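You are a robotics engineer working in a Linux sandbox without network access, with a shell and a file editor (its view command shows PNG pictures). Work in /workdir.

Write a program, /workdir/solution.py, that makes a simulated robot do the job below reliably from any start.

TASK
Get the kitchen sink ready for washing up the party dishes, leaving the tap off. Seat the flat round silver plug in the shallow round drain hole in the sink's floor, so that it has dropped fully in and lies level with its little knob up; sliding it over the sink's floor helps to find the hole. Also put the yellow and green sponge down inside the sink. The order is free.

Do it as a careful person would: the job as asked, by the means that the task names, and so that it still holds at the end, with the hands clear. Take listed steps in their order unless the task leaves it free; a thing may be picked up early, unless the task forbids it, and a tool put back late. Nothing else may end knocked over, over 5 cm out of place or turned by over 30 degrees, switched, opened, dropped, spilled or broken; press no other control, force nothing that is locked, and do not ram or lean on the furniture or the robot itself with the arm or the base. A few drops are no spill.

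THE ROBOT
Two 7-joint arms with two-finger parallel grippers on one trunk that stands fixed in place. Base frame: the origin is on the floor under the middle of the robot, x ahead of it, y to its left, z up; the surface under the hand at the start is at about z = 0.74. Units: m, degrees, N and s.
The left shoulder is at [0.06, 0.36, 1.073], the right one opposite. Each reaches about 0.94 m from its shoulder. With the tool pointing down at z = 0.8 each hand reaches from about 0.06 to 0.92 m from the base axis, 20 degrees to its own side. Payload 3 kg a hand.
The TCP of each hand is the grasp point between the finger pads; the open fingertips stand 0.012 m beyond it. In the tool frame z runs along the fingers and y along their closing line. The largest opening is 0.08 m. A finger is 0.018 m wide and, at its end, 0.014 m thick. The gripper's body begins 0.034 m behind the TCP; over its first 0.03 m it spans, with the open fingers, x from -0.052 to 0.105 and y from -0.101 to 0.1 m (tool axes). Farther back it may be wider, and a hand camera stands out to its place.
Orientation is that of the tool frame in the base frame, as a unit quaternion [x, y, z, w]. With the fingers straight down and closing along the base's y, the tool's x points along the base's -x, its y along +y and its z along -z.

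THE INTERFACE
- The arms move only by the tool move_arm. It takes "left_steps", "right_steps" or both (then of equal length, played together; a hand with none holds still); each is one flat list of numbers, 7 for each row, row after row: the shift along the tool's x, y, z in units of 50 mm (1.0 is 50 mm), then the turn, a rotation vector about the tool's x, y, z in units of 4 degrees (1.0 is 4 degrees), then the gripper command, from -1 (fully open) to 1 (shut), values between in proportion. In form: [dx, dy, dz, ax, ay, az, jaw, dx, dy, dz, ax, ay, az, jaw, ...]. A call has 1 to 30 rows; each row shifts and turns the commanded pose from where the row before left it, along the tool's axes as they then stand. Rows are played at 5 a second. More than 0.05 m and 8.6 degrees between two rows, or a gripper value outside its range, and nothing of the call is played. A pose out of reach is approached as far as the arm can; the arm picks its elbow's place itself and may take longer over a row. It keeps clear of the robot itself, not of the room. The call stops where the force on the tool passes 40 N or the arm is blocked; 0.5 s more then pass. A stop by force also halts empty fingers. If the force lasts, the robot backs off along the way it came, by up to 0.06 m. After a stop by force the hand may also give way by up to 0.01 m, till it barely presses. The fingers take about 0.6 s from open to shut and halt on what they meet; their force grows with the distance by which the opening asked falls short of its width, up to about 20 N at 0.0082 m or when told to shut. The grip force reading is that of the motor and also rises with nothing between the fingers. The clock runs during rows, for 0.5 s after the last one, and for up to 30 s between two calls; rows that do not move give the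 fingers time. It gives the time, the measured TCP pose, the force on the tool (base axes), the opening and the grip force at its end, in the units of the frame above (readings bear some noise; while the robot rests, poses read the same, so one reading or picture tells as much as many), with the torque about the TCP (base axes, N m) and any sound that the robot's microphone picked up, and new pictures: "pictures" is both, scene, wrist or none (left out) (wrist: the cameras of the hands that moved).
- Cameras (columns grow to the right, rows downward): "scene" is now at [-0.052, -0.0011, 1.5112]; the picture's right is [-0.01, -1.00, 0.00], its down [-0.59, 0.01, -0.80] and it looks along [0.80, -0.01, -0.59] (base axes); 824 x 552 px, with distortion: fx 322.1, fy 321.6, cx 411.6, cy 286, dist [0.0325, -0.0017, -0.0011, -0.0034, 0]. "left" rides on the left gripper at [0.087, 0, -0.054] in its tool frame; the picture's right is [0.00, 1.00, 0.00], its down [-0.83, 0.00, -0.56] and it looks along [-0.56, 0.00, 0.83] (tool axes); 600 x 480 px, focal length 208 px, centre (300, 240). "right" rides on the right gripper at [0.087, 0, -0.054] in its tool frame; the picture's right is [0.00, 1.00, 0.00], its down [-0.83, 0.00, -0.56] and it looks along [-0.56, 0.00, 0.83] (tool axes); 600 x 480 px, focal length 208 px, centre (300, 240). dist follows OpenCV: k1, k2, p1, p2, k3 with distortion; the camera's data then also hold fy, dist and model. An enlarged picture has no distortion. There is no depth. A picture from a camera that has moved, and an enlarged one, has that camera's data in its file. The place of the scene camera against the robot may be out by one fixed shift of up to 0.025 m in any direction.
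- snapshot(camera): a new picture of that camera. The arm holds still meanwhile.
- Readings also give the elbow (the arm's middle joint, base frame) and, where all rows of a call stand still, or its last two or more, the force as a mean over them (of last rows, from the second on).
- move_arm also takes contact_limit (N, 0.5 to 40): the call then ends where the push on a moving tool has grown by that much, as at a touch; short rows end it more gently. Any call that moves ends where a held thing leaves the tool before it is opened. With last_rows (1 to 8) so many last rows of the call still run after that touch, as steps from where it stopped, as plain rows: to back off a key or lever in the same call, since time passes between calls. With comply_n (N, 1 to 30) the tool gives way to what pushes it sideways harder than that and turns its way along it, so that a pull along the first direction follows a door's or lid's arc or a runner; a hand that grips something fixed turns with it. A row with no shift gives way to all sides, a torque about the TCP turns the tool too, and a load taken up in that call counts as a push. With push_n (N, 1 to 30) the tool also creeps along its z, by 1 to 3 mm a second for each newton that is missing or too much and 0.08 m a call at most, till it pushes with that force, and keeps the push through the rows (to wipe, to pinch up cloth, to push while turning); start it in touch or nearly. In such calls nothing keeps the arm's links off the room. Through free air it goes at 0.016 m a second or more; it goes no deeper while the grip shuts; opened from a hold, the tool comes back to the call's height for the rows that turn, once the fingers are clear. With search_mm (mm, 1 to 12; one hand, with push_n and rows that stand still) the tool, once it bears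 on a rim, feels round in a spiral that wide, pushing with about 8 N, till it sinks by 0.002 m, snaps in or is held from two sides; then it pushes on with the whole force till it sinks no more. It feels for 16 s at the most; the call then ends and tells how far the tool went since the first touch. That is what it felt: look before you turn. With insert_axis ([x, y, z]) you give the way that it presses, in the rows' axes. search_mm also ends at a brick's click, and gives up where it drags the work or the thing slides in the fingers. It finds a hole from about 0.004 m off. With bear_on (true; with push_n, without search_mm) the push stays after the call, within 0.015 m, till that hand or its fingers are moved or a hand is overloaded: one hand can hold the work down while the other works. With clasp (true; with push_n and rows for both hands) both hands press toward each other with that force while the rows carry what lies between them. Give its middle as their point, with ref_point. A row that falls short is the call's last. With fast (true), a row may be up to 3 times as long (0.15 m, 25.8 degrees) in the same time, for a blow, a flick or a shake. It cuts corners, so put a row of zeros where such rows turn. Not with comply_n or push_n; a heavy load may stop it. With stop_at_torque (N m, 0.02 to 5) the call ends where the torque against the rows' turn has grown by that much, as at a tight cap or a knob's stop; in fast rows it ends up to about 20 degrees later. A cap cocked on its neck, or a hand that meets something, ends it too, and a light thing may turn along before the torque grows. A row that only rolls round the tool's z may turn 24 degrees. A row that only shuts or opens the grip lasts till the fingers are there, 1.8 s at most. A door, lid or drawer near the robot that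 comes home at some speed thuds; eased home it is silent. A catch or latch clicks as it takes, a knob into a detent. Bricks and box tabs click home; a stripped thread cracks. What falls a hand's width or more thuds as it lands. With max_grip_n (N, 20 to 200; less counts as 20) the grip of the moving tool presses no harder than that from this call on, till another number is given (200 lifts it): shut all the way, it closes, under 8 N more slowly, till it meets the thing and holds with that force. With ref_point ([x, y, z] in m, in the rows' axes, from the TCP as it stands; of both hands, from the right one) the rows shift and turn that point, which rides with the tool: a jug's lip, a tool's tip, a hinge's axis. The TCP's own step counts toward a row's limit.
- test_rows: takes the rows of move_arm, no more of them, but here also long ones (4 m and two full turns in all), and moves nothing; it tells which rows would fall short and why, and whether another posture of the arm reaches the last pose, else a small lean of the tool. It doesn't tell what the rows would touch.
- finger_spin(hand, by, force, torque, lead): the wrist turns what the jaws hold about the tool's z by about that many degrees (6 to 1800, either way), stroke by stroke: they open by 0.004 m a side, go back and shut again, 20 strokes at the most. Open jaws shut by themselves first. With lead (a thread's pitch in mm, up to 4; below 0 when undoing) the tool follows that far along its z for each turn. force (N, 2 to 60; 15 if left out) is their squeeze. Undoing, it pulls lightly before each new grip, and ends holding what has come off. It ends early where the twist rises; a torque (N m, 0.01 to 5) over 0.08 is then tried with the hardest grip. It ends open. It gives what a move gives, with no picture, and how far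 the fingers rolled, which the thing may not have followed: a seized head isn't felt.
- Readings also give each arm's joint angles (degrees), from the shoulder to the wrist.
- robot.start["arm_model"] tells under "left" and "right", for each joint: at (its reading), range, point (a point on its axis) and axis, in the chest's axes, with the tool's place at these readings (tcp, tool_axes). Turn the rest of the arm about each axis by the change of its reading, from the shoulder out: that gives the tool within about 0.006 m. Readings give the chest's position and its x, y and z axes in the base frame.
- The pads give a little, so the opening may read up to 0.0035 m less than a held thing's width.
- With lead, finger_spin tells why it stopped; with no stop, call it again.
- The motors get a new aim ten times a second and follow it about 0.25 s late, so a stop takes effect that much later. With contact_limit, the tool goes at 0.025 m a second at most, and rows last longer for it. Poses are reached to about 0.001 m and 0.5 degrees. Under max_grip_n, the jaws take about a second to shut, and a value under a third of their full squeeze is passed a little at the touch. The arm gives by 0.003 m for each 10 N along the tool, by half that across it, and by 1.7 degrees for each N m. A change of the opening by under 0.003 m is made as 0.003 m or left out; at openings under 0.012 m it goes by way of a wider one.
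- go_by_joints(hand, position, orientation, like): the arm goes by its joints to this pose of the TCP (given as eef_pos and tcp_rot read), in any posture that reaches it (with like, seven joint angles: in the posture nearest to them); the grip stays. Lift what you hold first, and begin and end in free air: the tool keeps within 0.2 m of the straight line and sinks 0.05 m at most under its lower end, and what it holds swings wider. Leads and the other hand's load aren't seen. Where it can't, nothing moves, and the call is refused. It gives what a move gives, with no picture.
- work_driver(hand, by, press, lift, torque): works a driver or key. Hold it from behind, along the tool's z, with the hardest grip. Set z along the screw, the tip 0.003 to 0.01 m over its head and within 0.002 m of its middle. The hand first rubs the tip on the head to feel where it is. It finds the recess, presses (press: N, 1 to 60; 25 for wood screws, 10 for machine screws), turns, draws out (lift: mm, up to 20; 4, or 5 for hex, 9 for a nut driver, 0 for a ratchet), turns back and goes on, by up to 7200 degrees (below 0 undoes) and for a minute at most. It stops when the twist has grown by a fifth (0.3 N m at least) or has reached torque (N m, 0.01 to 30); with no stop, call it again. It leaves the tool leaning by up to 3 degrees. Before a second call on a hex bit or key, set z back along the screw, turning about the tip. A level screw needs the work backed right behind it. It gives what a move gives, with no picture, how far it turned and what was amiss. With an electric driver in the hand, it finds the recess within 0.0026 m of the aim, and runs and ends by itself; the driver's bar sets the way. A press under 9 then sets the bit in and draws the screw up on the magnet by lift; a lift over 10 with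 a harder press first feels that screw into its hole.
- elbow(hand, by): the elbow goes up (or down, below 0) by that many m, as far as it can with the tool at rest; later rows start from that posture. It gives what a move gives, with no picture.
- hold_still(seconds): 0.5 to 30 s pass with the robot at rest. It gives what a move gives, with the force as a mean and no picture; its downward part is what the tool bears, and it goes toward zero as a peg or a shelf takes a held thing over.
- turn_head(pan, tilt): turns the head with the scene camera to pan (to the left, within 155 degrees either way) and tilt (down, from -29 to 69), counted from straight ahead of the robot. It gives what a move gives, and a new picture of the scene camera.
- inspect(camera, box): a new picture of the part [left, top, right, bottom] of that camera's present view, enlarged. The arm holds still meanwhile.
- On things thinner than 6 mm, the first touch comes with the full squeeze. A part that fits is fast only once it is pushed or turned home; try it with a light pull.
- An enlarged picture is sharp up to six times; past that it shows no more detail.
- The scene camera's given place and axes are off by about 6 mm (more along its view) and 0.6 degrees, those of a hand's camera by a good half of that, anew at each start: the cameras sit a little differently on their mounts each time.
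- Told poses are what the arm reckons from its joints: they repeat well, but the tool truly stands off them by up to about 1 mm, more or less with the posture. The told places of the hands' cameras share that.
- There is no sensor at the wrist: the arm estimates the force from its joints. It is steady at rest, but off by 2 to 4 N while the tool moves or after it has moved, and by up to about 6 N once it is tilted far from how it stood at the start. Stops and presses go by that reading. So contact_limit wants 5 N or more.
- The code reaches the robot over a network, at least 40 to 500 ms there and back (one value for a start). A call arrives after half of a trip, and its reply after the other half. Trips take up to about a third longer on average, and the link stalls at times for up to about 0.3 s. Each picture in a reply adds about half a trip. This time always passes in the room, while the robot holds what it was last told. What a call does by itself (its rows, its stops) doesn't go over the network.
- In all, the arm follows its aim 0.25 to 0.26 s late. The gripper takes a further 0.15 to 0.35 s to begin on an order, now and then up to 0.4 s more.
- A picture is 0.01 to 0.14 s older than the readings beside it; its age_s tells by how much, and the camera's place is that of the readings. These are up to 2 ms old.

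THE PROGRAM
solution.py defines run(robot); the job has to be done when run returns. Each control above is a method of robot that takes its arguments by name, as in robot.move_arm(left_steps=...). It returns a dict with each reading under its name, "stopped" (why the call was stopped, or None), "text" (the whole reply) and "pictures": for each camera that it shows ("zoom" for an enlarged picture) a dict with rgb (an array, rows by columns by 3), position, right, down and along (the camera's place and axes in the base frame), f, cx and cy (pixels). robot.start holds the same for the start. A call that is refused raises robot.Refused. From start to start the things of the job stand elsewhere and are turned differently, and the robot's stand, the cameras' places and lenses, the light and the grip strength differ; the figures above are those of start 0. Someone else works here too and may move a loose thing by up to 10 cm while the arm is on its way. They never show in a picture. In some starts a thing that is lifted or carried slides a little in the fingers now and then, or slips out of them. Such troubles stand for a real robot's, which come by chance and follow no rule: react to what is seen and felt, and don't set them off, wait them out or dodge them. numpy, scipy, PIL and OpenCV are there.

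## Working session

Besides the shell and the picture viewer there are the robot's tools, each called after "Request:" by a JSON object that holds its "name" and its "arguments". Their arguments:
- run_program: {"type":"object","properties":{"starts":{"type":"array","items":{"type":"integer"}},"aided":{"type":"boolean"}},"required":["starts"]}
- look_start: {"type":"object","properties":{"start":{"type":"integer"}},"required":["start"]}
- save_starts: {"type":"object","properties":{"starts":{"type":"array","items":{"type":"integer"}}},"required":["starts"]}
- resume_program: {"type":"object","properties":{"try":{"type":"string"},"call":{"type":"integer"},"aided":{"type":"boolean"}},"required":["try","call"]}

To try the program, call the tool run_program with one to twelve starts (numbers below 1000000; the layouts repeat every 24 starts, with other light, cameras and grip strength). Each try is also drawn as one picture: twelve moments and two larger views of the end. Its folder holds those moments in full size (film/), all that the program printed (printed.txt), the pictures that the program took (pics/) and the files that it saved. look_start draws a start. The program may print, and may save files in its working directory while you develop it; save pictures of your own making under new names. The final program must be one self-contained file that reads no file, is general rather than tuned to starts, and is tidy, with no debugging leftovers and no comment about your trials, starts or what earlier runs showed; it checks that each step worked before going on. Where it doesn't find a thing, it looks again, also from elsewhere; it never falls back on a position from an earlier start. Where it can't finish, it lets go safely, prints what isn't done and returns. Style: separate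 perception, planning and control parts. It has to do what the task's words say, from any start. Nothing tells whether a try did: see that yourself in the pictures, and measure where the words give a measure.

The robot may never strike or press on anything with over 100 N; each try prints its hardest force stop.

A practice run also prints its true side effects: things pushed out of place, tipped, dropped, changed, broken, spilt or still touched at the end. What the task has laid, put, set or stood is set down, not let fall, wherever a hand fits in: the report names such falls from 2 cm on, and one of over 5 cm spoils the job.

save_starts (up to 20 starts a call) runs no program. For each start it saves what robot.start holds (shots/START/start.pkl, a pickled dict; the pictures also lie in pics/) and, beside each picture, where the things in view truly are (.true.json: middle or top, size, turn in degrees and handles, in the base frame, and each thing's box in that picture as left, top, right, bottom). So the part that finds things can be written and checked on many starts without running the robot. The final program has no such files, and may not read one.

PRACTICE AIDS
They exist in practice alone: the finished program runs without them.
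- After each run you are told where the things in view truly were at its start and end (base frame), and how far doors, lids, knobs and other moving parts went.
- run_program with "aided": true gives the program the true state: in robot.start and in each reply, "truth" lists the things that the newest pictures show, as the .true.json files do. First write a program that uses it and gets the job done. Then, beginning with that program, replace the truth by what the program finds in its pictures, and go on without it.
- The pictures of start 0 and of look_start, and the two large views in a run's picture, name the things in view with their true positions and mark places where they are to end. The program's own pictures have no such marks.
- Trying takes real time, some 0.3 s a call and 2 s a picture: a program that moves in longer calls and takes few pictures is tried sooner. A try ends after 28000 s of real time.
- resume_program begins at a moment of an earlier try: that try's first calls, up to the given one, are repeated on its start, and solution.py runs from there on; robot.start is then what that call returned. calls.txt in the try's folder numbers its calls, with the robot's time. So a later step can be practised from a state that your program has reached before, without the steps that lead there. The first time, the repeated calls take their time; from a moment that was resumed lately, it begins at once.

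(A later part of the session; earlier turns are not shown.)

```bash
cd /workdir && cat src/b_see.py
```

```text
# ------------------------------------------------------------------------------------------------
# Perception
# ------------------------------------------------------------------------------------------------

class View:
    """A picture with its camera, moved by offset. Convex bodies given as hidden_by are masked out."""

    def __init__(self, picture, offset=0.0, hidden_by=()):
        self.rgb = np.float32(picture["rgb"])
        self.origin = np.array(picture["position"], float) + offset
        self.axes = np.array([picture[name] for name in ("right", "down", "along")], float)
        self.focal = np.array([picture["f"], picture.get("fy", picture["f"])], float)
        self.middle = np.array([picture["cx"], picture["cy"]], float)
        self.distortion = picture.get("dist", np.zeros(5))
        self.open = np.ones(self.rgb.shape[:2], np.uint8)
        for corners in hidden_by:
            cv2.fillConvexPoly(self.open, cv2.convexHull(np.int32(self.project(corners))), 0)

    def project(self, points):
        x, y, depth = np.moveaxis((points - self.origin) @ self.axes.T, -1, 0)
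        x, y = np.clip(np.array([x, y]) / np.maximum(depth, 1e-4), -4, 4)
        k1, k2, p1, p2, k3 = self.distortion
        r2 = np.minimum(x * x + y * y, 4)
        gain = 1 + k1 * r2 + k2 * r2 ** 2 + k3 * r2 ** 3
        bent = np.stack([x * gain + 2 * p1 * x * y + p2 * (r2 + 2 * x * x),
                         y * gain + 2 * p2 * x * y + p1 * (r2 + 2 * y * y)], axis=-1)
        return self.middle + self.focal * bent

    def pixel_size(self, point):
        return distance(point, self.origin) / self.focal[0]

    def cast(self, points, z):
        """Where the lines of sight through these points meet the level z."""
        rays = points - self.origin
        return self.origin[:2] + rays[..., :2] * (z - self.origin[2]) / rays[..., 2:]


class Patch:
    """A square of a level surface, resampled from a view as if seen from straight above."""

    def __init__(self, view, centre, half, z, cell=None):
        self.view, self.z = view, z
        self.cell = cell or float(np.clip(view.pixel_size(lifted(centre, z)), 0.0005, 0.003))
        steps = np.arange(-half, half, self.cell)
        self.xy = centre + np.stack(np.meshgrid(steps, steps, indexing="ij"), axis=-1)
        pixels = np.float32(view.project(lifted(self.xy, z)))
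        self.rgb = cv2.remap(view.rgb, pixels, None, cv2.INTER_LINEAR, borderMode=cv2.BORDER_REPLICATE)
        self.seen = cv2.remap(view.open, pixels, None, cv2.INTER_NEAREST) > 0
        red, green, blue = np.moveaxis(np.log(cv2.GaussianBlur(self.rgb, (0, 0), 0.8) + 8), -1, 0)
        self.brightness, self.warmth, self.greenness = green, red - blue, 2 * green - red - blue

    def offsets(self, reach):
        """The offsets of a kernel's cells from its middle."""
        steps = np.arange(-np.ceil(reach / self.cell), np.ceil(reach / self.cell) + 1) * self.cell
        return np.stack(np.meshgrid(steps, steps, indexing="ij"), axis=-1)

    def annulus(self, inner, outer):
        radius = distance(self.offsets(outer + self.cell), 0)
        return np.clip(np.minimum(radius - inner, outer - radius) / self.cell + 0.5, 0, 1)

    def average(self, field, kernel, least_seen=0.5):
        """The kernel's mean of the field around every cell, over the cells that are seen."""
        def total(image, weights):
            return cv2.filter2D(np.float32(image), -1, np.float32(weights), borderType=cv2.BORDER_CONSTANT)
        weights = np.abs(kernel)
        seen = np.maximum(total(self.seen, weights), least_seen * weights.sum())
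        return total(field * self.seen, kernel) / seen

    def peak(self, score, allowed=True):
        """The place and the value of the highest score."""
        score = np.where(allowed, score, -np.inf)
        index = np.unravel_index(np.argmax(score), score.shape)
        return self.xy[index], float(score[index])

    def look_up(self, field, xy):
        """The field's values at these points."""
        cells = np.clip(np.int32(np.round((xy - self.xy[0, 0]) / self.cell)), 0, len(field) - 1)
        return field[cells[..., 0], cells[..., 1]]

    def fill(self, outline):
        """The share of each cell that the convex hull of these points covers."""
        cells = (outline - self.xy[0, 0])[:, ::-1] / self.cell
        mask = np.zeros(self.seen.shape, np.uint8)
        cv2.fillConvexPoly(mask, cv2.convexHull(np.int32(np.round(cells * 16))), 255, cv2.LINE_AA, 4)
        return mask / np.float32(255)

    def level(self, field, where, percentile=50):
        values = field[where & self.seen]
        return float(np.percentile(values, percentile)) if values.size else 0.0


def opened(mask, cells):
    return cv2.morphologyEx(np.uint8(mask), cv2.MORPH_OPEN, np.ones((cells, cells), np.uint8)) > 0


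def closed(mask, cells):
    return cv2.morphologyEx(np.uint8(mask), cv2.MORPH_CLOSE, np.ones((cells, cells), np.uint8)) > 0


def wood_mask(patch, where):
    """Wood is told from steel by its warmth, judged against the warmest part of this region."""
    typical = patch.level(patch.warmth, where, 70)
    return patch.warmth > max(typical - 0.36, 0.5 * typical)


def sponge_mask(patch):
    """Its green and its yellow both have more green than the mean of red and blue."""
    return patch.greenness > patch.level(patch.greenness, patch.seen, 30) + 0.35


def sponge_spot(patch):
    return closed(opened(sponge_mask(patch), 3), 5) & patch.seen


def cloth_mask(patch):
    blue = patch.warmth < -0.25
    return closed(opened(blue, 3), int(0.04 / patch.cell))


def edge_field(patch):
    """For every cell, a complex number at twice the angle of the slope: of size 1 on a clear edge, 0 on none."""
    image = np.log(cv2.GaussianBlur(patch.rgb, (0, 0), 0.7) + 25)
    slope = cv2.Sobel(image, cv2.CV_32F, 0, 1) / 8 + 1j * cv2.Sobel(image, cv2.CV_32F, 1, 0) / 8
    return (slope ** 2).mean(-1) / ((np.abs(slope) ** 2).mean(-1) + 0.06 ** 2)


def roundness(patch, radius):
    """For every cell, how well edges follow a circle of this radius around it: 0 to 1."""
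    width = max(0.002, 1.5 * patch.cell)
    edges = edge_field(patch)
    ring = patch.annulus(radius - width / 2, radius + width / 2)
    offsets = patch.offsets(radius + width / 2 + patch.cell)
    twice = 2 * np.arctan2(offsets[..., 1], offsets[..., 0])
    along = patch.average(edges.real, ring * np.cos(twice)) + patch.average(edges.imag, ring * np.sin(twice))
    return along * 2 / np.pi


def drain_edges(patch, edges, drain):
    """The cells whose edges run round the drain."""
    outward = (patch.view.cast(lifted(patch.xy, patch.z), FLOOR_Z) - drain) @ [1, 1j]
    return (np.abs(outward) < DRAIN_RADIUS + 0.003) & (np.abs(np.angle(edges * outward.conj() ** 2)) < 0.6)


def underside_match(patch, allowed, open_drain):
    """For a lattice of the allowed cells, how well edges follow the circles of an overturned plug, and at what yaw."""
    stride = max(round(0.001 / patch.cell), int(np.sqrt(allowed.sum() / 10000)), 1)
    lattice = tuple(stride * index for index in np.nonzero(allowed[::stride, ::stride]))
    edges = edge_field(patch) * patch.seen
    if open_drain is not None:
        edges[drain_edges(patch, edges, open_drain)] = 0
    edges = gaussian_filter(edges, stride / 2)
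    middles, yaws = lifted(patch.xy[lattice], patch.z)[:, None], np.arange(0, 360, 10)
    totals = np.zeros((len(middles), len(yaws)))
    for (column, yaw), (radius, height) in product(enumerate(yaws), UNDERSIDE_CIRCLES):
        circle = lifted(radius * heading(np.arange(0, 360, 15)).T, height)
        circle = Rotation.from_euler("yz", [OVERTURNED_TILT, yaw], degrees=True).apply(circle)
        outline = patch.view.cast(middles + circle, patch.z)
        tangent = (np.roll(outline, 1, 1) - np.roll(outline, -1, 1)) @ [1, 1j]
        wanted = -tangent.conj() / tangent
        wanted -= wanted.mean(1, keepdims=True)  # so that straight edges count for nothing
        totals[:, column] += (patch.look_up(edges, outline) * wanted).real.mean(1)
    score, yaw = np.zeros((2,) + allowed.shape)
    score[lattice], yaw[lattice] = totals.max(1), yaws[totals.argmax(1)]
    return score, yaw


def find_sink(view):
    """Match the outline of the steel rim in the wooden worktop."""
    patch = Patch(view, np.array([0.75, 0.0]), 1.0, WORKTOP_Z, 0.007)
    wood = wood_mask(patch, distance(patch.xy, [0.6, 0.0]) < 0.45)
    offsets = patch.offsets(0.5)
    best, best_score = None, 0.6
    for yaw in np.arange(-70, 70.1, 1.0):
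        model = Sink(np.zeros(2), yaw)
        depth = model.inside_rim(offsets)
        beside = (depth < 0) & (model.local(offsets)[..., 0] < RIM_BACK - 0.05)
        steel = patch.average(~wood, (depth > 0) & (depth < 0.03), 0.8)
        around = patch.average(wood, beside * ((depth > -0.03) * 1.0 + (depth > -0.09)), 0.8)
        centre, score = patch.peak(steel + around - 1)
        if score > best_score:
            best, best_score = Sink(centre, yaw), score
    return best


def search_area(sink, patch, near, reach, in_bowl):
    """The cells of the bowl's floor, or of the worktop, within reach of a point."""
    if in_bowl:
        rim_level = min(WORKTOP_Z, patch.view.origin[2])
        past_rim = sink.inside_bowl(patch.view.cast(lifted(patch.xy, patch.z), rim_level)) > 0
        surface = (sink.inside_bowl(patch.xy) > 0.01) & past_rim
    else:
        surface = (sink.inside_worktop(patch.xy) > 0) & (sink.inside_bowl(patch.xy) < 0)
    return surface & patch.seen & (distance(patch.xy, near) < reach)


def find_drain(view, sink, reach, least_showing=0.8):
    """The middle of the drain's black ring, unless too much of it is covered."""
    patch = Patch(view, sink.drain, reach + 0.06, FLOOR_Z)
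    dark = patch.brightness < patch.level(patch.brightness, patch.seen) - 0.7
    inside, ring, outside = (patch.average(dark, patch.annulus(*radii)) for radii in DRAIN_RINGS)
    xy, best = patch.peak(ring - (inside + outside) / 2, distance(patch.xy, sink.drain) < reach)
    return xy if best > least_showing else None


def grey_spot(patch, sink):
    """For every cell, how much it looks like the middle of a grey disc that lies on the wood."""
    worktop = (sink.inside_worktop(patch.xy) > 0) & (sink.inside_rim(patch.xy) < 0)
    wood = wood_mask(patch, worktop)
    dark = patch.brightness < patch.level(patch.brightness, wood & worktop) - 0.9
    grey = worktop & ~(wood | dark | sponge_mask(patch) | cloth_mask(patch))
    return (patch.average(grey, patch.annulus(-1, PLUG_RADIUS - 0.003), 0.8)
            - patch.average(grey, patch.annulus(PLUG_RADIUS + 0.001, PLUG_RADIUS + 0.013)))


def plug_matches(view, sink, near, reach, in_bowl, overturned):
    """The three plugs that fit the picture best, the very best first, each after its score."""
    base = FLOOR_Z if in_bowl else WORKTOP_Z
    patch = Patch(view, near, reach + 0.06, base + (OVERTURNED_MIDDLE if overturned else 0))
    allowed = search_area(sink, patch, near, reach, in_bowl)
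    open_drain = find_drain(view, sink, 0.008, 0.45) if in_bowl else None
    if open_drain is not None:
        allowed &= distance(patch.xy, sink.drain) > 0.018
    if overturned:
        score, yaws = underside_match(patch, allowed, open_drain)
    else:
        score = sum(roundness(Patch(view, near, reach + 0.06, base + height, patch.cell), radius)
                    for radius, height in PLUG_CIRCLES)
        yaws = np.zeros_like(score)
    if not in_bowl:
        score += grey_spot(patch, sink)
    size = (2 * PLUG_RADIUS, 2 * PLUG_RADIUS, 2 * OVERTURNED_MIDDLE if overturned else PLUG_HEIGHT)
    matches = []
    for _ in range(3):
        xy, best = patch.peak(score, allowed)
        matches.append((best, Thing(PLUG, xy, base, size, patch.look_up(yaws, xy), overturned)))
        allowed &= distance(patch.xy, xy) > PLUG_RADIUS
    return matches


def find_plug(view, sink, near, reach, in_bowl, least_score=1.15):
    score, plug = plug_matches(view, sink, near, reach, in_bowl, False)[0]
    return plug if score > least_score else None


def identify_plug(view, sink, near, in_bowl):
    """The plug in an enlarged picture of this place, upright or overturned, whichever fits better."""
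    matches = [plug_matches(view, sink, near, 0.015, in_bowl, overturned)[0] for overturned in (False, True)]
    score, plug = max(matches, key=lambda match: match[0])
    return plug if score > (0.9 if plug.overturned else 1.15) else None


def sponge_misfit(patch, spot, sponge):
    """How badly the sponge's outline, as the camera would see it, matches the spot: 0 to 1."""
    outline = patch.fill(patch.view.cast(sponge.corners(), patch.z)) * patch.seen
    return 1 - np.minimum(outline, spot).sum() / max(np.maximum(outline, spot).sum(), 1)


def find_sponge(view, sink, near, reach, in_bowl):
    """Fit a box to the largest green and yellow spot."""
    base = FLOOR_Z if in_bowl else WORKTOP_Z
    patch = Patch(view, near, reach + 0.1, base + 0.02)
    count, labels = cv2.connectedComponents(np.uint8(sponge_spot(patch)))
    area = search_area(sink, patch, near, reach, in_bowl)
    sizes = np.bincount(labels[area], minlength=count)[1:] * patch.cell ** 2
    if not sizes.size or sizes.max() < 0.001:
        return None
    middle = patch.xy[labels == 1 + np.argmax(sizes)].mean(0)
    patch = Patch(view, middle, 0.12, base + 0.02, max(patch.cell, 0.001))
    spot = sponge_spot(patch)

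    def sponge(size, values):
        return Thing(SPONGE, middle + values[:2] / 1000, base, size, values[2])

    def misfit(values, size):
        return sponge_misfit(patch, spot, sponge(size, values))

    fits = []
    for handicap, size in zip((0, 0.12, 0.12), SPONGE_SIZES):
        start = min((np.array([0.0, 0.0, yaw]) for yaw in range(0, 180, 10)), key=lambda v: misfit(v, size))
        fit = minimize(misfit, start, (size,), "Nelder-Mead",
                       options=dict(initial_simplex=start + 8 * np.eye(4, 3), xatol=0.3, fatol=0.001))
        fits.append((fit.fun + handicap, sponge(size, fit.x)))
    error, best = min(fits, key=lambda fit: fit[0])
    return best if error < 0.45 else None


def find_again(view, sink, thing):
    """The thing as it is seen from close by, if it still lies about where it did."""
    if thing.kind == PLUG:
        return find_plug(view, sink, thing.xy, 0.04, thing.in_bowl, 0.6)
    return find_sponge(view, sink, thing.xy, 0.04, thing.in_bowl)


def lies_in_place(view, sink, thing):
    """Whether the thing is where it was, seen from so near that only a part of it shows."""
    if thing.kind == PLUG:
        plug = find_again(view, sink, thing)
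        return plug is not None and distance(plug.xy, thing.xy) < 0.012
    patch = Patch(view, thing.xy, 0.12, thing.base + 0.02, 0.001)
    return sponge_misfit(patch, sponge_spot(patch), thing) < 0.36


class WorktopMap:
    """What else is on the worktop: whatever is neither wood, sink nor flat cloth may stand tall."""

    def __init__(self, view, sink, centre, things):
        self.patch = patch = Patch(view, centre, 0.5, WORKTOP_Z, 0.004)
        worktop = patch.seen & (sink.inside_worktop(patch.xy) > 0.01) & (sink.inside_rim(patch.xy) < -0.008)
        for thing in things:
            outline = patch.fill(view.cast(thing.corners(), WORKTOP_Z))
            worktop &= cv2.dilate(outline, np.ones((3, 3))) == 0
        glare = patch.rgb.min(-1) > 200
        covered = opened(worktop & ~wood_mask(patch, worktop) & ~glare, 4)
        cloth = cv2.dilate(np.uint8(cloth_mask(patch) & worktop), np.ones((9, 9))) > 0
        self._to_covered = self._distances(covered)
        self._to_tall = self._distances(opened(covered & ~cloth, 4))
        self._to_unseen = self._distances(~patch.seen)

    def _distances(self, mask):
        outside, inside = (cv2.distanceTransform(np.uint8(m), cv2.DIST_L2, 5) for m in (~mask, mask))
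        return np.clip((outside - inside) * self.patch.cell, -1, 1)

    def to_covered(self, xy):
        return self.patch.look_up(self._to_covered, xy)

    def to_tall(self, xy):
        return self.patch.look_up(self._to_tall, xy)

    def to_unseen(self, xy):
        return self.patch.look_up(self._to_unseen, xy)
```

```bash
cd /workdir && cat src/z_hook.py; cut -c1-260 runs/028_start203/trace.txt | sed -n 60,200p
```

```text
# ---- development hook (not part of the final program)
import pickle as _pk, builtins as _bi
_TR = []
def print(*a):
    t = ' '.join(str(x) for x in a); _TR.append(t)
    if not t.startswith(('  ', 'MOVE')): _bi.print(t)
_LOG = []
_STATE = dict(truth={}, n=0, last=None)
def _syaw(t):
    c = np.array(t['corners'])[:, :2]; e = max([c[1] - c[0], c[2] - c[1]], key=np.linalg.norm); return bearing(e)
class _Spy:
    def __init__(s, r): s._r = r; s.start = r.start; s.Refused = r.Refused; s._take(r.start)
    def _take(s, rep):
        if rep.get('pictures') and rep.get('truth') is not None:
            new = {t['name']: t for t in rep['truth']}
            _STATE['truth'] = {**_STATE['truth'], **new} if 'zoom' in rep['pictures'] else new
    def __getattr__(s, name):
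        f = getattr(s._r, name)
        def g(**k):
            rep = f(**k); _STATE['n'] += 1; s._take(rep)
            if name == 'move_arm':
                h = 'left' if 'left_steps' in k else 'right'; _STATE['last'] = rep
                print('  #%d t%.1f %s rows %d %s -> %s w %.4f F %s E %s %s' % (_STATE['n'], rep['time'], h[0], len(k[h + '_steps']) // 7, k.get('contact_limit', ''), rep[h + '_eef_pos'], rep[h + '_gripper_width'], rep[h + '_force'], np.round(rep[h + '_elbow'], 2).tolist(), (rep['stopped'] or '')[:90]))
            if name == 'move_arm' and 'short' in rep['text']: print('  #SHORT', [l for l in rep['text'].split('\n') if 'short' in l], rep[h + '_joint angles'])
            if name == 'test_rows' and 'every row' not in rep['text']: print('  #%d test' % _STATE['n'], rep['text'][:300].replace('\n', ' '))
            for cam, p in (rep.get('pictures') or {}).items():
                l = _STATE['last'] or s.start
                _LOG.append(dict(n=_STATE['n'], cam=cam, src=k.get('camera'), pic={a: b for a, b in p.items() if a != 'rgb'}, truth=_STATE['truth'], calls=[],
                                 read={a: b for a, b in l.items() if a.endswith(('_pos', '_rot', '_width'))}))
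            return rep
        return g
_run, _choose = run, Job.choose
def _err(kind, got):
    t = _STATE['truth'].get(kind)
    if not t: return 'no truth'
    txt = 'true %s tilt %s top %s' % (t['centre'], t.get('tilt'), t.get('top_z'))
    if got is None: return txt
    e = 'err %s' % np.round((got.xy - t['centre'][:2]) * 1000, 1).tolist()
    if kind == SPONGE and 'corners' in t: e += ' yaw %d h %.3f' % ((got.yaw - _syaw(t) + 90) % 180 - 90, got.size[2])
    return e + ' ' + txt
def _wrap(name, kind):
    f = globals()[name]
    def g(view, sink, near, reach, in_bowl, *a):
        got = f(view, sink, near, reach, in_bowl, *a)
        _LOG[-1]['calls'].append((name, sink.centre, sink.yaw, near, reach, in_bowl))
        if name != 'plug_spots': print('    see #%d' % _STATE['n'], name[5:], 'bowl' if in_bowl else 'top', 'r%.3f' % reach, got and np.round(got.xy, 4), _err(kind, got))
        return got
    globals()[name] = g
_wrap('find_plug', PLUG); _wrap("find_sponge", SPONGE)
_ident = identify_plug
def identify_plug(view, sink, near, in_bowl):
    got = _ident(view, sink, near, in_bowl); _LOG[-1]['calls'].append(('find_plug', sink.centre, sink.yaw, near, 0.015, in_bowl))
    print('    see #%d' % _STATE['n'], 'plug zoom', 'bowl' if in_bowl else 'top', got and (np.round(got.xy, 4), got.overturned, got.yaw), _err(PLUG, got)); return got
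_lies, _find_drain = lies_in_place, find_drain
def lies_in_place(view, sink, thing):
    ok = _lies(view, sink, thing); _LOG[-1]['calls'].append(('place', sink.centre, sink.yaw, thing.__dict__, 0, thing.in_bowl))
    print('    in place', thing.kind, ok, _err(thing.kind, thing)); return ok
def find_drain(view, sink, reach, *a):
    got = _find_drain(view, sink, reach, *a); t = _STATE['truth'].get('kitchen sink plug hole')
    if a: return got
    if t: _STATE['drain'] = np.array(t['top'][:2])
    true = _STATE.get('drain')
    _LOG[-1]['calls'].append(('drain', sink.centre, sink.yaw, sink.drain, reach, True))
    print('    see drain', None if got is None else np.round(got, 4), 'err', None if got is None or true is None else np.round((got - true) * 1000, 1))
    return got
_vw = Arm._view
def _view(self, picture):
    _LOG[-1]['off'] = self.measured[1].apply(self.camera_offset); return _vw(self, picture)
Arm._view = _view
def _pp(p): return '%s y%.0f p%.0f' % (np.round(p.position, 3), p.yaw, p.pitch)
def _c(self, thing):
    m = _choose(self, thing)
    if m: print('MOVE', thing.kind, m.side, m.way, _pp(m.contact), '->', _pp(m.goal), 'gaps %.3f %.3f' % (self.planner.gap(m.side, m.contact), self.planner.gap(m.side, m.goal)))
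    return m
Job.choose = _c
def run(robot):
    _LOG.clear(); _TR.clear(); _STATE.update(truth={}, n=0, last=None, drain=None)
    try: _run(_Spy(robot))
    finally: _pk.dump(_LOG, open('log.pkl', 'wb')); open('trace.txt', 'w').write('\n'.join(_TR) + '\n')
  #59 t130.3 r rows 7 6 -> [0.7001, 0.0424, 0.9293] w 0.0399 F [-0.3, 0.1, -1.0] E [0.33, -0.24, 1.22] stopped in row 6 (right hand): the force on the tool changed by as much as was asked; the 
  #60 t131.6 r rows 4 6 -> [0.6999, 0.0425, 0.9293] w 0.0399 F [-0.5, 0.5, -1.5] E [0.33, -0.24, 1.22] stopped in row 3 (right hand): the force on the tool changed by as much as was asked; the 
  #61 t132.6 r rows 2  -> [0.6999, 0.0427, 0.9306] w 0.0399 F [-0.5, 0.1, -2.4] E [0.32, -0.24, 1.22] 
  #62 t133.8 r rows 1  -> [0.6999, 0.0428, 0.9308] w 0.0194 F [-0.3, 0.6, -2.0] E [0.33, -0.24, 1.22] 
  #63 t135.2 r rows 4  -> [0.6998, 0.0438, 0.9555] w 0.0194 F [-1.4, 0.7, -2.1] E [0.32, -0.24, 1.23] 
  #64 t138.8 r rows 15  -> [0.8231, -0.2903, 0.7849] w 0.0194 F [0.0, 0.0, -1.4] E [0.38, -0.36, 1.14] 
  #65 t141.5 r rows 13 6 -> [0.823, -0.2906, 0.7607] w 0.0194 F [-1.3, 0.4, 0.8] E [0.38, -0.36, 1.13] stopped in row 11 (right hand): the force on the tool changed by as much as was asked; the
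  #66 t142.6 r rows 4 6 -> [0.823, -0.2907, 0.7607] w 0.0194 F [-1.0, 0.2, 0.6] E [0.38, -0.36, 1.13] stopped in row 3 (right hand): the force on the tool changed by as much as was asked; the 
  #67 t143.8 r rows 3 12 -> [0.8233, -0.2906, 0.7606] w 0.0194 F [-5.4, -0.3, 9.3] E [0.38, -0.36, 1.13] 
  #68 t146.3 r rows 1  -> [0.8232, -0.2906, 0.7606] w 0.0798 F [-1.2, 0.4, 0.3] E [0.38, -0.36, 1.13] 
  #69 t148.1 r rows 6  -> [0.8226, -0.2903, 0.7952] w 0.0798 F [-0.5, -0.4, -1.5] E [0.38, -0.36, 1.15] 
  #70 t151.3 r rows 13  -> [0.763, -0.2913, 1.0] w 0.0798 F [-1.6, 0.4, -1.9] E [0.3, -0.36, 1.3] 
    see drain None err None
    see #73 plug zoom bowl (array([ 0.8234, -0.2917]), False, np.float64(0.0)) err [0.4, -0.7] true [0.823, -0.291, 0.753] tilt 0 top None
    see #73 sponge bowl r0.260 None true [0.553, 0.229, 0.926] tilt None top 0.942
  #74 t157.3 r rows 22  -> [0.4995, 0.1676, 1.1988] w 0.0798 F [-1.8, -0.7, -1.5] E [0.23, -0.22, 1.31] 
  #75 t158.3 r rows 2  -> [0.5003, 0.1663, 1.2011] w 0.0798 F [-2.4, -0.1, -2.6] E [0.23, -0.22, 1.31] 
    see #76 sponge top r0.350 [0.5525 0.2271] err [-0.5, -1.9] yaw 0 h 0.032 true [0.553, 0.229, 0.926] tilt None top 0.942
MOVE sponge right carry [0.552 0.227 0.929] y83 p0 -> [ 0.796 -0.421  0.759] y-74 p0 gaps 0.046 0.033
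  #78 t161.2 r rows 6  -> [0.5079, 0.1732, 1.2007] w 0.0798 F [-1.7, 0.4, -2.0] E [0.24, -0.21, 1.3] 
  #79 t170.9 r rows 24 12 -> [0.5517, 0.2277, 0.9889] w 0.0798 F [-1.6, 0.9, -0.3] E [0.28, -0.17, 1.22] 
    see #80 sponge top r0.040 [0.5525 0.2288] err [-0.5, -0.2] yaw 0 h 0.032 true [0.553, 0.229, 0.926] tilt None top 0.942
  #81 t172.6 r rows 4  -> [0.5523, 0.2296, 0.9642] w 0.0798 F [-0.3, 1.4, 0.6] E [0.29, -0.17, 1.21] 
  #82 t174.8 r rows 5 12 -> [0.5523, 0.2296, 0.9291] w 0.0798 F [-1.1, 0.4, -1.1] E [0.29, -0.17, 1.2] 
    in place sponge True err [-0.5, -0.2] yaw 0 h 0.032 true [0.553, 0.229, 0.926] tilt None top 0.942
  #84 t178.0 r rows 1  -> [0.5522, 0.2299, 0.9292] w 0.0163 F [-0.8, 0.1, 0.6] E [0.29, -0.17, 1.2] 
  #85 t179.4 r rows 4  -> [0.552, 0.2296, 0.9541] w 0.0160 F [0.5, -1.4, -2.3] E [0.29, -0.17, 1.21] 
  #86 t185.8 r rows 29  -> [0.7941, -0.4205, 0.7837] w 0.0160 F [-1.4, 1.1, -0.9] E [0.37, -0.39, 1.18] 
  #87 t186.8 r rows 2  -> [0.7947, -0.4204, 0.7843] w 0.0160 F [-1.4, 0.8, -1.4] E [0.37, -0.39, 1.18] 
  #88 t189.7 r rows 12 6 -> [0.7961, -0.4209, 0.7589] w 0.0163 F [-0.6, -0.4, 1.9] E [0.37, -0.39, 1.17] stopped in row 11 (right hand): the force on the tool changed by as much as was asked; the
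  #89 t191.1 r rows 4 6 -> [0.7957, -0.4209, 0.7585] w 0.0163 F [-0.2, -0.7, 1.8] E [0.37, -0.39, 1.17] stopped in row 4 (right hand): the force on the tool changed by as much as was asked; the 
  #90 t192.4 r rows 1  -> [0.7958, -0.4211, 0.7582] w 0.0798 F [-0.8, -0.2, -0.8] E [0.37, -0.39, 1.17] 
  #91 t194.3 r rows 6  -> [0.7959, -0.4208, 0.7975] w 0.0798 F [-1.4, 0.7, -3.0] E [0.36, -0.39, 1.19] 
  #92 t199.5 r rows 23  -> [0.7631, -0.292, 0.9992] w 0.0798 F [-0.4, 0.3, -2.3] E [0.3, -0.37, 1.3] 
    see drain None err None
    see #95 plug zoom bowl (array([ 0.823 , -0.2916]), False, np.float64(0.0)) err [-0.0, -0.6] true [0.823, -0.291, 0.753] tilt 0 top None
    see #95 sponge bowl r0.260 [ 0.7945 -0.4233] err [-1.5, -2.3] yaw 0 h 0.032 true [0.796, -0.421, 0.756] tilt None top 0.772
MOVE plug right slide [ 0.823 -0.292  0.76 ] y1 p0 -> [ 0.823 -0.29   0.76 ] y1 p0 gaps 0.050 0.050
  #97 t202.9 r rows 9  -> [0.8232, -0.292, 0.8198] w 0.0798 F [-1.3, 0.4, -0.7] E [0.37, -0.36, 1.17] 
    see #98 plug bowl r0.040 [ 0.824  -0.2913] err [1.0, -0.3] true [0.823, -0.291, 0.753] tilt 0 top None
  #99 t204.6 r rows 4  -> [0.8242, -0.292, 0.7946] w 0.0798 F [-1.5, -0.5, -1.1] E [0.38, -0.36, 1.15] 
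  #100 t206.5 r rows 4 12 -> [0.8242, -0.2912, 0.7669] w 0.0798 F [-1.7, 1.3, -0.3] E [0.38, -0.35, 1.13] 
    see #101 plug bowl r0.040 [ 0.8201 -0.2918] err [-2.9, -0.8] true [0.823, -0.291, 0.753] tilt 0 top None
    in place plug True err [1.0, -0.3] true [0.823, -0.291, 0.753] tilt 0 top None
  #102 t208.0 r rows 1  -> [0.8242, -0.2912, 0.767] w 0.0395 F [-1.8, 1.2, -0.2] E [0.38, -0.35, 1.13] 
  #103 t209.8 r rows 7 6 -> [0.8242, -0.2911, 0.7593] w 0.0395 F [-2.5, 0.7, 0.2] E [0.38, -0.35, 1.13] stopped in row 6 (right hand): the force on the tool changed by as much as was asked; the 
  #104 t210.9 r rows 4 6 -> [0.8242, -0.2912, 0.7593] w 0.0395 F [-2.4, 0.5, -0.3] E [0.38, -0.35, 1.13] stopped in row 3 (right hand): the force on the tool changed by as much as was asked; the 
  #105 t211.9 r rows 2  -> [0.8243, -0.2909, 0.7604] w 0.0395 F [-2.0, 0.6, -0.7] E [0.38, -0.35, 1.13] 
  #106 t213.3 r rows 1  -> [0.8243, -0.2908, 0.7604] w 0.0194 F [-1.9, 0.6, -0.8] E [0.38, -0.35, 1.13] 
  #107 t216.3 r rows 11  -> [0.7901, -0.4731, 0.9535] w 0.0194 F [-0.5, 0.8, -1.6] E [0.32, -0.42, 1.26] 
  #108 t217.4 r rows 2  -> [0.7908, -0.4728, 0.9557] w 0.0194 F [-1.3, 0.3, -2.1] E [0.32, -0.42, 1.26] 
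  #109 t219.0 r rows 5  -> [0.8189, -0.3167, 0.9559] w 0.0802 F [-1.8, 0.4, -0.8] E [0.35, -0.36, 1.23] 
  #110 t220.8 r rows 6  -> [0.8188, -0.3172, 0.9962] w 0.0802 F [-0.2, 0.4, -2.5] E [0.34, -0.36, 1.24] 
  #111 t222.4 r rows 5  -> [0.7632, -0.2924, 1.0] w 0.0802 F [-0.6, 2.1, -1.8] E [0.3, -0.36, 1.3] 
DROP 0 call 112 landed ([0.021, -0.062], 0.772, 43)
  #113 t223.6 r rows 2  -> [0.7632, -0.2923, 1.0001] w 0.0802 F [-0.4, 2.5, -1.4] E [0.3, -0.36, 1.3] 
    see drain [ 0.8234 -0.2904] err [ 0.4 -0.4]
    see #116 plug zoom bowl None true [0.815, -0.353, 0.772] tilt 43 top None
    see #117 plug zoom bowl None true [0.815, -0.353, 0.772] tilt 43 top None
    see #118 plug zoom bowl None true [0.815, -0.353, 0.772] tilt 43 top None
    see #118 sponge bowl r0.260 [ 0.7981 -0.422 ] err [-1.9, -3.0] yaw 2 h 0.032 true [0.8, -0.419, 0.756] tilt None top 0.772
  #119 t233.4 r rows 30  -> [0.7633, -0.292, 1.0001] w 0.0802 F [-0.8, 1.7, -1.8] E [0.31, -0.42, 1.28] 
  #120 t234.4 r rows 2  -> [0.7634, -0.292, 0.9999] w 0.0802 F [-2.0, 1.5, -1.8] E [0.31, -0.42, 1.28] 
    see drain [ 0.8234 -0.2904] err [ 0.4 -0.4]
    see #123 plug zoom bowl None true [0.815, -0.353, 0.772] tilt 43 top None
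    see #124 plug zoom bowl None true [0.815, -0.353, 0.772] tilt 43 top None
    see #124 sponge bowl r0.260 [ 0.8001 -0.4205] err [0.1, -1.5] yaw 0 h 0.032 true [0.8, -0.419, 0.756] tilt None top 0.772
  #125 t243.9 r rows 30  -> [0.7632, -0.2921, 1.0] w 0.0802 F [-1.9, 1.1, -2.2] E [0.3, -0.36, 1.3] 
  #126 t244.8 r rows 2  -> [0.7633, -0.2924, 0.9997] w 0.0802 F [-1.2, 0.7, -2.0] E [0.3, -0.36, 1.3] 
    see drain [ 0.8229 -0.2904] err [-0.1 -0.4]
    see #129 plug zoom bowl None true [0.815, -0.353, 0.772] tilt 43 top None
    see #130 plug zoom bowl None true [0.815, -0.353, 0.772] tilt 43 top None
    see #130 sponge bowl r0.260 [ 0.798  -0.4222] err [-2.0, -3.2] yaw 2 h 0.032 true [0.8, -0.419, 0.756] tilt None top 0.772
  #131 t254.1 r rows 30  -> [0.7629, -0.292, 1.0002] w 0.0802 F [-1.1, 0.7, -2.3] E [0.3, -0.41, 1.28] 
  #132 t255.1 r rows 2  -> [0.7629, -0.292, 1.0003] w 0.0802 F [-0.1, 1.1, -2.0] E [0.31, -0.42, 1.28] 
    see drain [ 0.8234 -0.2904] err [ 0.4 -0.4]
    see #135 plug zoom bowl None true [0.815, -0.353, 0.772] tilt 43 top None
    see #136 plug zoom bowl None true [0.815, -0.353, 0.772] tilt 43 top None
    see #137 plug zoom bowl None true [0.815, -0.353, 0.772] tilt 43 top None
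    see #137 sponge bowl r0.260 [ 0.8001 -0.4202] err [0.1, -1.2] yaw 0 h 0.032 true [0.8, -0.419, 0.756] tilt None top 0.772
  #138 t265.2 r rows 30  -> [0.5539, -0.3021, 1.2002] w 0.0802 F [-1.0, 0.3, -2.4] E [0.07, -0.31, 1.39] 
  #139 t267.4 r rows 8  -> [0.4941, -0.3047, 1.2001] w 0.0802 F [-0.7, 0.2, -1.9] E [0.02, -0.26, 1.38] 
  #141 t272.2 r rows 13  -> [0.6491, -0.675, 1.1994] w 0.0802 F [-1.2, 0.8, -1.7] E [0.21, -0.49, 1.33] 
    see #143 plug zoom top (array([ 0.6866, -0.783 ]), True, np.float64(40.0)) err [-128.4, -430.0] true [0.815, -0.353, 0.772] tilt 43 top None
MOVE plug right carry [ 0.687 -0.783  0.94 ] y40 p-20 -> [ 0.717 -0.7    0.94 ] y40 p-20 gaps 0.018 0.053
  #145 t276.4 r rows 13  -> [0.6146, -0.736, 1.1985] w 0.0802 F [0.6, 3.1, -0.5] E [0.24, -0.5, 1.3] 
  #146 t277.4 r rows 2  -> [0.6166, -0.735, 1.2008] w 0.0802 F [-0.2, 2.0, -1.2] E [0.25, -0.5, 1.3] 
  #147 t287.0 r rows 23 12 -> [0.6862, -0.782, 0.9999] w 0.0802 F [-0.4, 1.1, -0.5] E [0.31, -0.53, 1.2] 
  #148 t288.4 r rows 4  -> [0.6864, -0.7822, 0.9744] w 0.0802 F [-0.9, 1.8, -0.1] E [0.31, -0.54, 1.2] 
  #149 t290.6 r rows 5 12 -> [0.6861, -0.7823, 0.9396] w 0.0802 F [-1.3, 1.0, 0.5] E [0.3, -0.54, 1.19] 
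  #150 t292.0 r rows 1  -> [0.6861, -0.7822, 0.9398] w 0.0000 F [-1.2, 1.0, 0.6] E [0.3, -0.54, 1.19] 
  #151 t293.3 r rows 1  -> [0.6861, -0.7822, 0.9397] w 0.0802 F [-1.3, 1.0, 0.6] E [0.3, -0.54, 1.19] 
  #152 t295.1 r rows 6  -> [0.6864, -0.7822, 0.9795] w 0.0802 F [-1.6, 0.6, -1.9] E [0.31, -0.54, 1.2] 
Trying the plug again: the fingers do not hold it.
  #153 t299.7 r rows 20  -> [0.6203, -0.7381, 1.1993] w 0.0802 F [-1.2, 0.1, -1.2] E [0.21, -0.5, 1.32] 
    see #155 plug zoom top (array([ 0.6895, -0.7856]), True, np.float64(40.0)) err [-125.5, -432.6] true [0.815, -0.353, 0.772] tilt 43 top None
MOVE plug right drag [ 0.695 -0.789  0.949] y-34 p10 -> [ 0.68  -0.719  0.949] y-34 p10 gaps 0.034 0.053
  #157 t301.9 r rows 3  -> [0.6744, -0.7753, 1.1987] w 0.0802 F [-2.3, 0.3, -3.6] E [0.24, -0.52, 1.29] 
  #158 t310.3 r rows 21 12 -> [0.6956, -0.7889, 1.0091] w 0.0802 F [-1.3, 2.4, -2.0] E [0.25, -0.54, 1.26] 
  #159 t311.7 r rows 4  -> [0.6959, -0.789, 0.9838] w 0.0802 F [-1.8, 1.4, -2.1] E [0.25, -0.55, 1.26] 
  #160 t312.9 r rows 1  -> [0.6959, -0.789, 0.9838] w 0.0296 F [-1.8, 1.4, -2.0] E [0.25, -0.55, 1.26] 
  #161 t316.6 r rows 15 6 -> [0.6954, -0.7893, 0.9445] w 0.0296 F [0.8, 2.0, -0.9] E [0.25, -0.56, 1.25] 
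  #162 t319.1 r rows 10  -> [0.6808, -0.7181, 0.9409] w 0.0296 F [-0.4, 0.8, -1.2] E [0.24, -0.53, 1.29] 
  #163 t320.7 r rows 5  -> [0.6806, -0.7182, 0.9712] w 0.0296 F [-0.1, 1.3, -1.8] E [0.23, -0.52, 1.3] 
  #164 t322.3 r rows 1  -> [0.6806, -0.7182, 0.9713] w 0.0798 F [0.0, 1.3, -1.8] E [0.23, -0.52, 1.3] 
  #165 t324.1 r rows 6  -> [0.6807, -0.7183, 1.0109] w 0.0798 F [-0.9, 1.3, -2.0] E [0.23, -0.51, 1.31] 
  #166 t326.5 r rows 8  -> [0.6125, -0.6789, 1.2001] w 0.0798 F [-0.1, 0.6, -1.8] E [0.18, -0.47, 1.36] 
  #167 t327.5 r rows 2  -> [0.6103, -0.6791, 1.2] w 0.0798 F [-0.4, 0.2, -1.8] E [0.18, -0.47, 1.36] 
    see #169 plug zoom top (array([ 0.6836, -0.7608]), True, np.float64(0.0)) err [-131.4, -407.8] true [0.815, -0.353, 0.772] tilt 43 top None
MOVE plug right carry [ 0.684 -0.761  0.94 ] y0 p30 -> [ 0.652 -0.683  0.94 ] y0 p30 gaps 0.010 0.010
  #171 t331.0 r rows 9  -> [0.6828, -0.7608, 1.1998] w 0.0798 F [-0.3, 0.7, -1.0] E [0.18, -0.51, 1.34] 
  #172 t339.8 r rows 21 12 -> [0.6827, -0.7605, 1.0008] w 0.0798 F [0.4, -0.2, -1.1] E [0.2, -0.55, 1.3] 
  #173 t341.2 r rows 4  -> [0.6825, -0.7606, 0.976] w 0.0798 F [-1.1, 0.3, -0.4] E [0.2, -0.56, 1.29] 
  #174 t343.4 r rows 5 12 -> [0.6826, -0.7598, 0.9409] w 0.0798 F [-1.3, 0.3, -1.0] E [0.21, -0.56, 1.28] 
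  #175 t344.8 r rows 1  -> [0.6826, -0.7598, 0.9409] w 0.0000 F [-1.4, 0.4, -0.9] E [0.21, -0.56, 1.28] 
  #176 t346.2 r rows 1  -> [0.6826, -0.7598, 0.9409] w 0.0802 F [-1.4, 0.4, -0.9] E [0.21, -0.56, 1.28] 
  #177 t348.0 r rows 6  -> [0.6819, -0.7604, 0.9801] w 0.0802 F [-0.3, 0.1, -2.8] E [0.2, -0.55, 1.3] 
  #178 t349.0 r rows 2  -> [0.6837, -0.7603, 0.9805] w 0.0802 F [-1.1, 0.4, -2.3] E [0.2, -0.55, 1.29] 
Trying the plug again: the fingers do not hold it.
  #179 t352.6 r rows 15  -> [0.616, -0.718, 1.2] w 0.0802 F [-0.5, 0.6, -3.0] E [0.2, -0.49, 1.34] 
    see #181 plug zoom top (array([ 0.683 , -0.7603]), True, np.float64(10.0)) err [-132.0, -407.3] true [0.815, -0.353, 0.772] tilt 43 top None
MOVE plug right drag [ 0.688 -0.765  0.949] y-48 p10 -> [ 0.677 -0.686  0.949] y-48 p10 gaps 0.022 0.053
  #183 t355.1 r rows 4  -> [0.6796, -0.7605, 1.1996] w 0.0802 F [-1.2, 0.5, -1.4] E [0.25, -0.51, 1.3] 
  #184 t363.5 r rows 21 12 -> [0.6876, -0.7648, 1.0094] w 0.0802 F [-1.5, 0.7, -1.8] E [0.24, -0.53, 1.28] 
  #185 t364.9 r rows 4  -> [0.687, -0.7659, 0.9844] w 0.0802 F [-0.1, 1.6, -2.8] E [0.25, -0.53, 1.28] 
  #186 t366.1 r rows 1  -> [0.687, -0.7658, 0.9844] w 0.0300 F [-0.2, 1.6, -2.9] E [0.25, -0.53, 1.28] 
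  #187 t369.6 r rows 15 6 -> [0.687, -0.7651, 0.9445] w 0.0300 F [-1.6, 1.7, 0.7] E [0.25, -0.54, 1.27] 
  #188 t372.2 r rows 10  -> [0.6768, -0.6864, 0.9412] w 0.0300 F [-0.3, 2.0, -1.6] E [0.24, -0.51, 1.3] 
  #189 t373.8 r rows 5  -> [0.6766, -0.6862, 0.9711] w 0.0300 F [-1.7, 1.2, -2.0] E [0.23, -0.5, 1.31] 
  #190 t375.3 r rows 1  -> [0.6766, -0.6861, 0.9711] w 0.0802 F [-1.7, 1.2, -2.0] E [0.23, -0.5, 1.31] 
  #191 t377.1 r rows 6  -> [0.6769, -0.6857, 1.0112] w 0.0802 F [0.3, 1.3, -3.3] E [0.22, -0.5, 1.32] 
  #192 t379.6 r rows 10  -> [0.6064, -0.6496, 1.1999] w 0.0802 F [0.2, 1.5, -1.7] E [0.17, -0.45, 1.37] 
    see #194 plug zoom top (array([ 0.6838, -0.7511]), True, np.float64(30.0)) err [-131.2, -398.1] true [0.815, -0.353, 0.772] tilt 43 top None
MOVE plug right carry [ 0.684 -0.751  0.94 ] y30 p-20 -> [ 0.657 -0.69   0.94 ] y30 p-20 gaps 0.009 0.053
  #196 t383.5 r rows 11  -> [0.6165, -0.7087, 1.2005] w 0.0802 F [0.2, 1.4, -3.4] E [0.25, -0.49, 1.3] 
  #197 t392.8 r rows 23 12 -> [0.6844, -0.7506, 1.0012] w 0.0802 F [-1.2, 0.4, -1.7] E [0.31, -0.53, 1.21] 
  #198 t394.2 r rows 4  -> [0.6846, -0.7507, 0.9767] w 0.0802 F [-0.2, 0.7, -1.9] E [0.3, -0.53, 1.21] 
  #199 t395.2 r rows 2  -> [0.6835, -0.7517, 0.9753] w 0.0802 F [0.0, 2.1, -2.0] E [0.3, -0.53, 1.21] 
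  #200 t397.4 r rows 5 12 -> [0.6836, -0.7513, 0.9405] w 0.0802 F [-1.2, 1.4, -0.7] E [0.31, -0.54, 1.2] 
  #201 t399.0 r rows 1  -> [0.6836, -0.7512, 0.9406] w 0.0000 F [-1.2, 1.4, -0.8] E [0.31, -0.54, 1.2] 
  #202 t400.7 r rows 1  -> [0.6836, -0.7512, 0.9406] w 0.0802 F [-1.2, 1.4, -0.8] E [0.31, -0.54, 1.2] 
```

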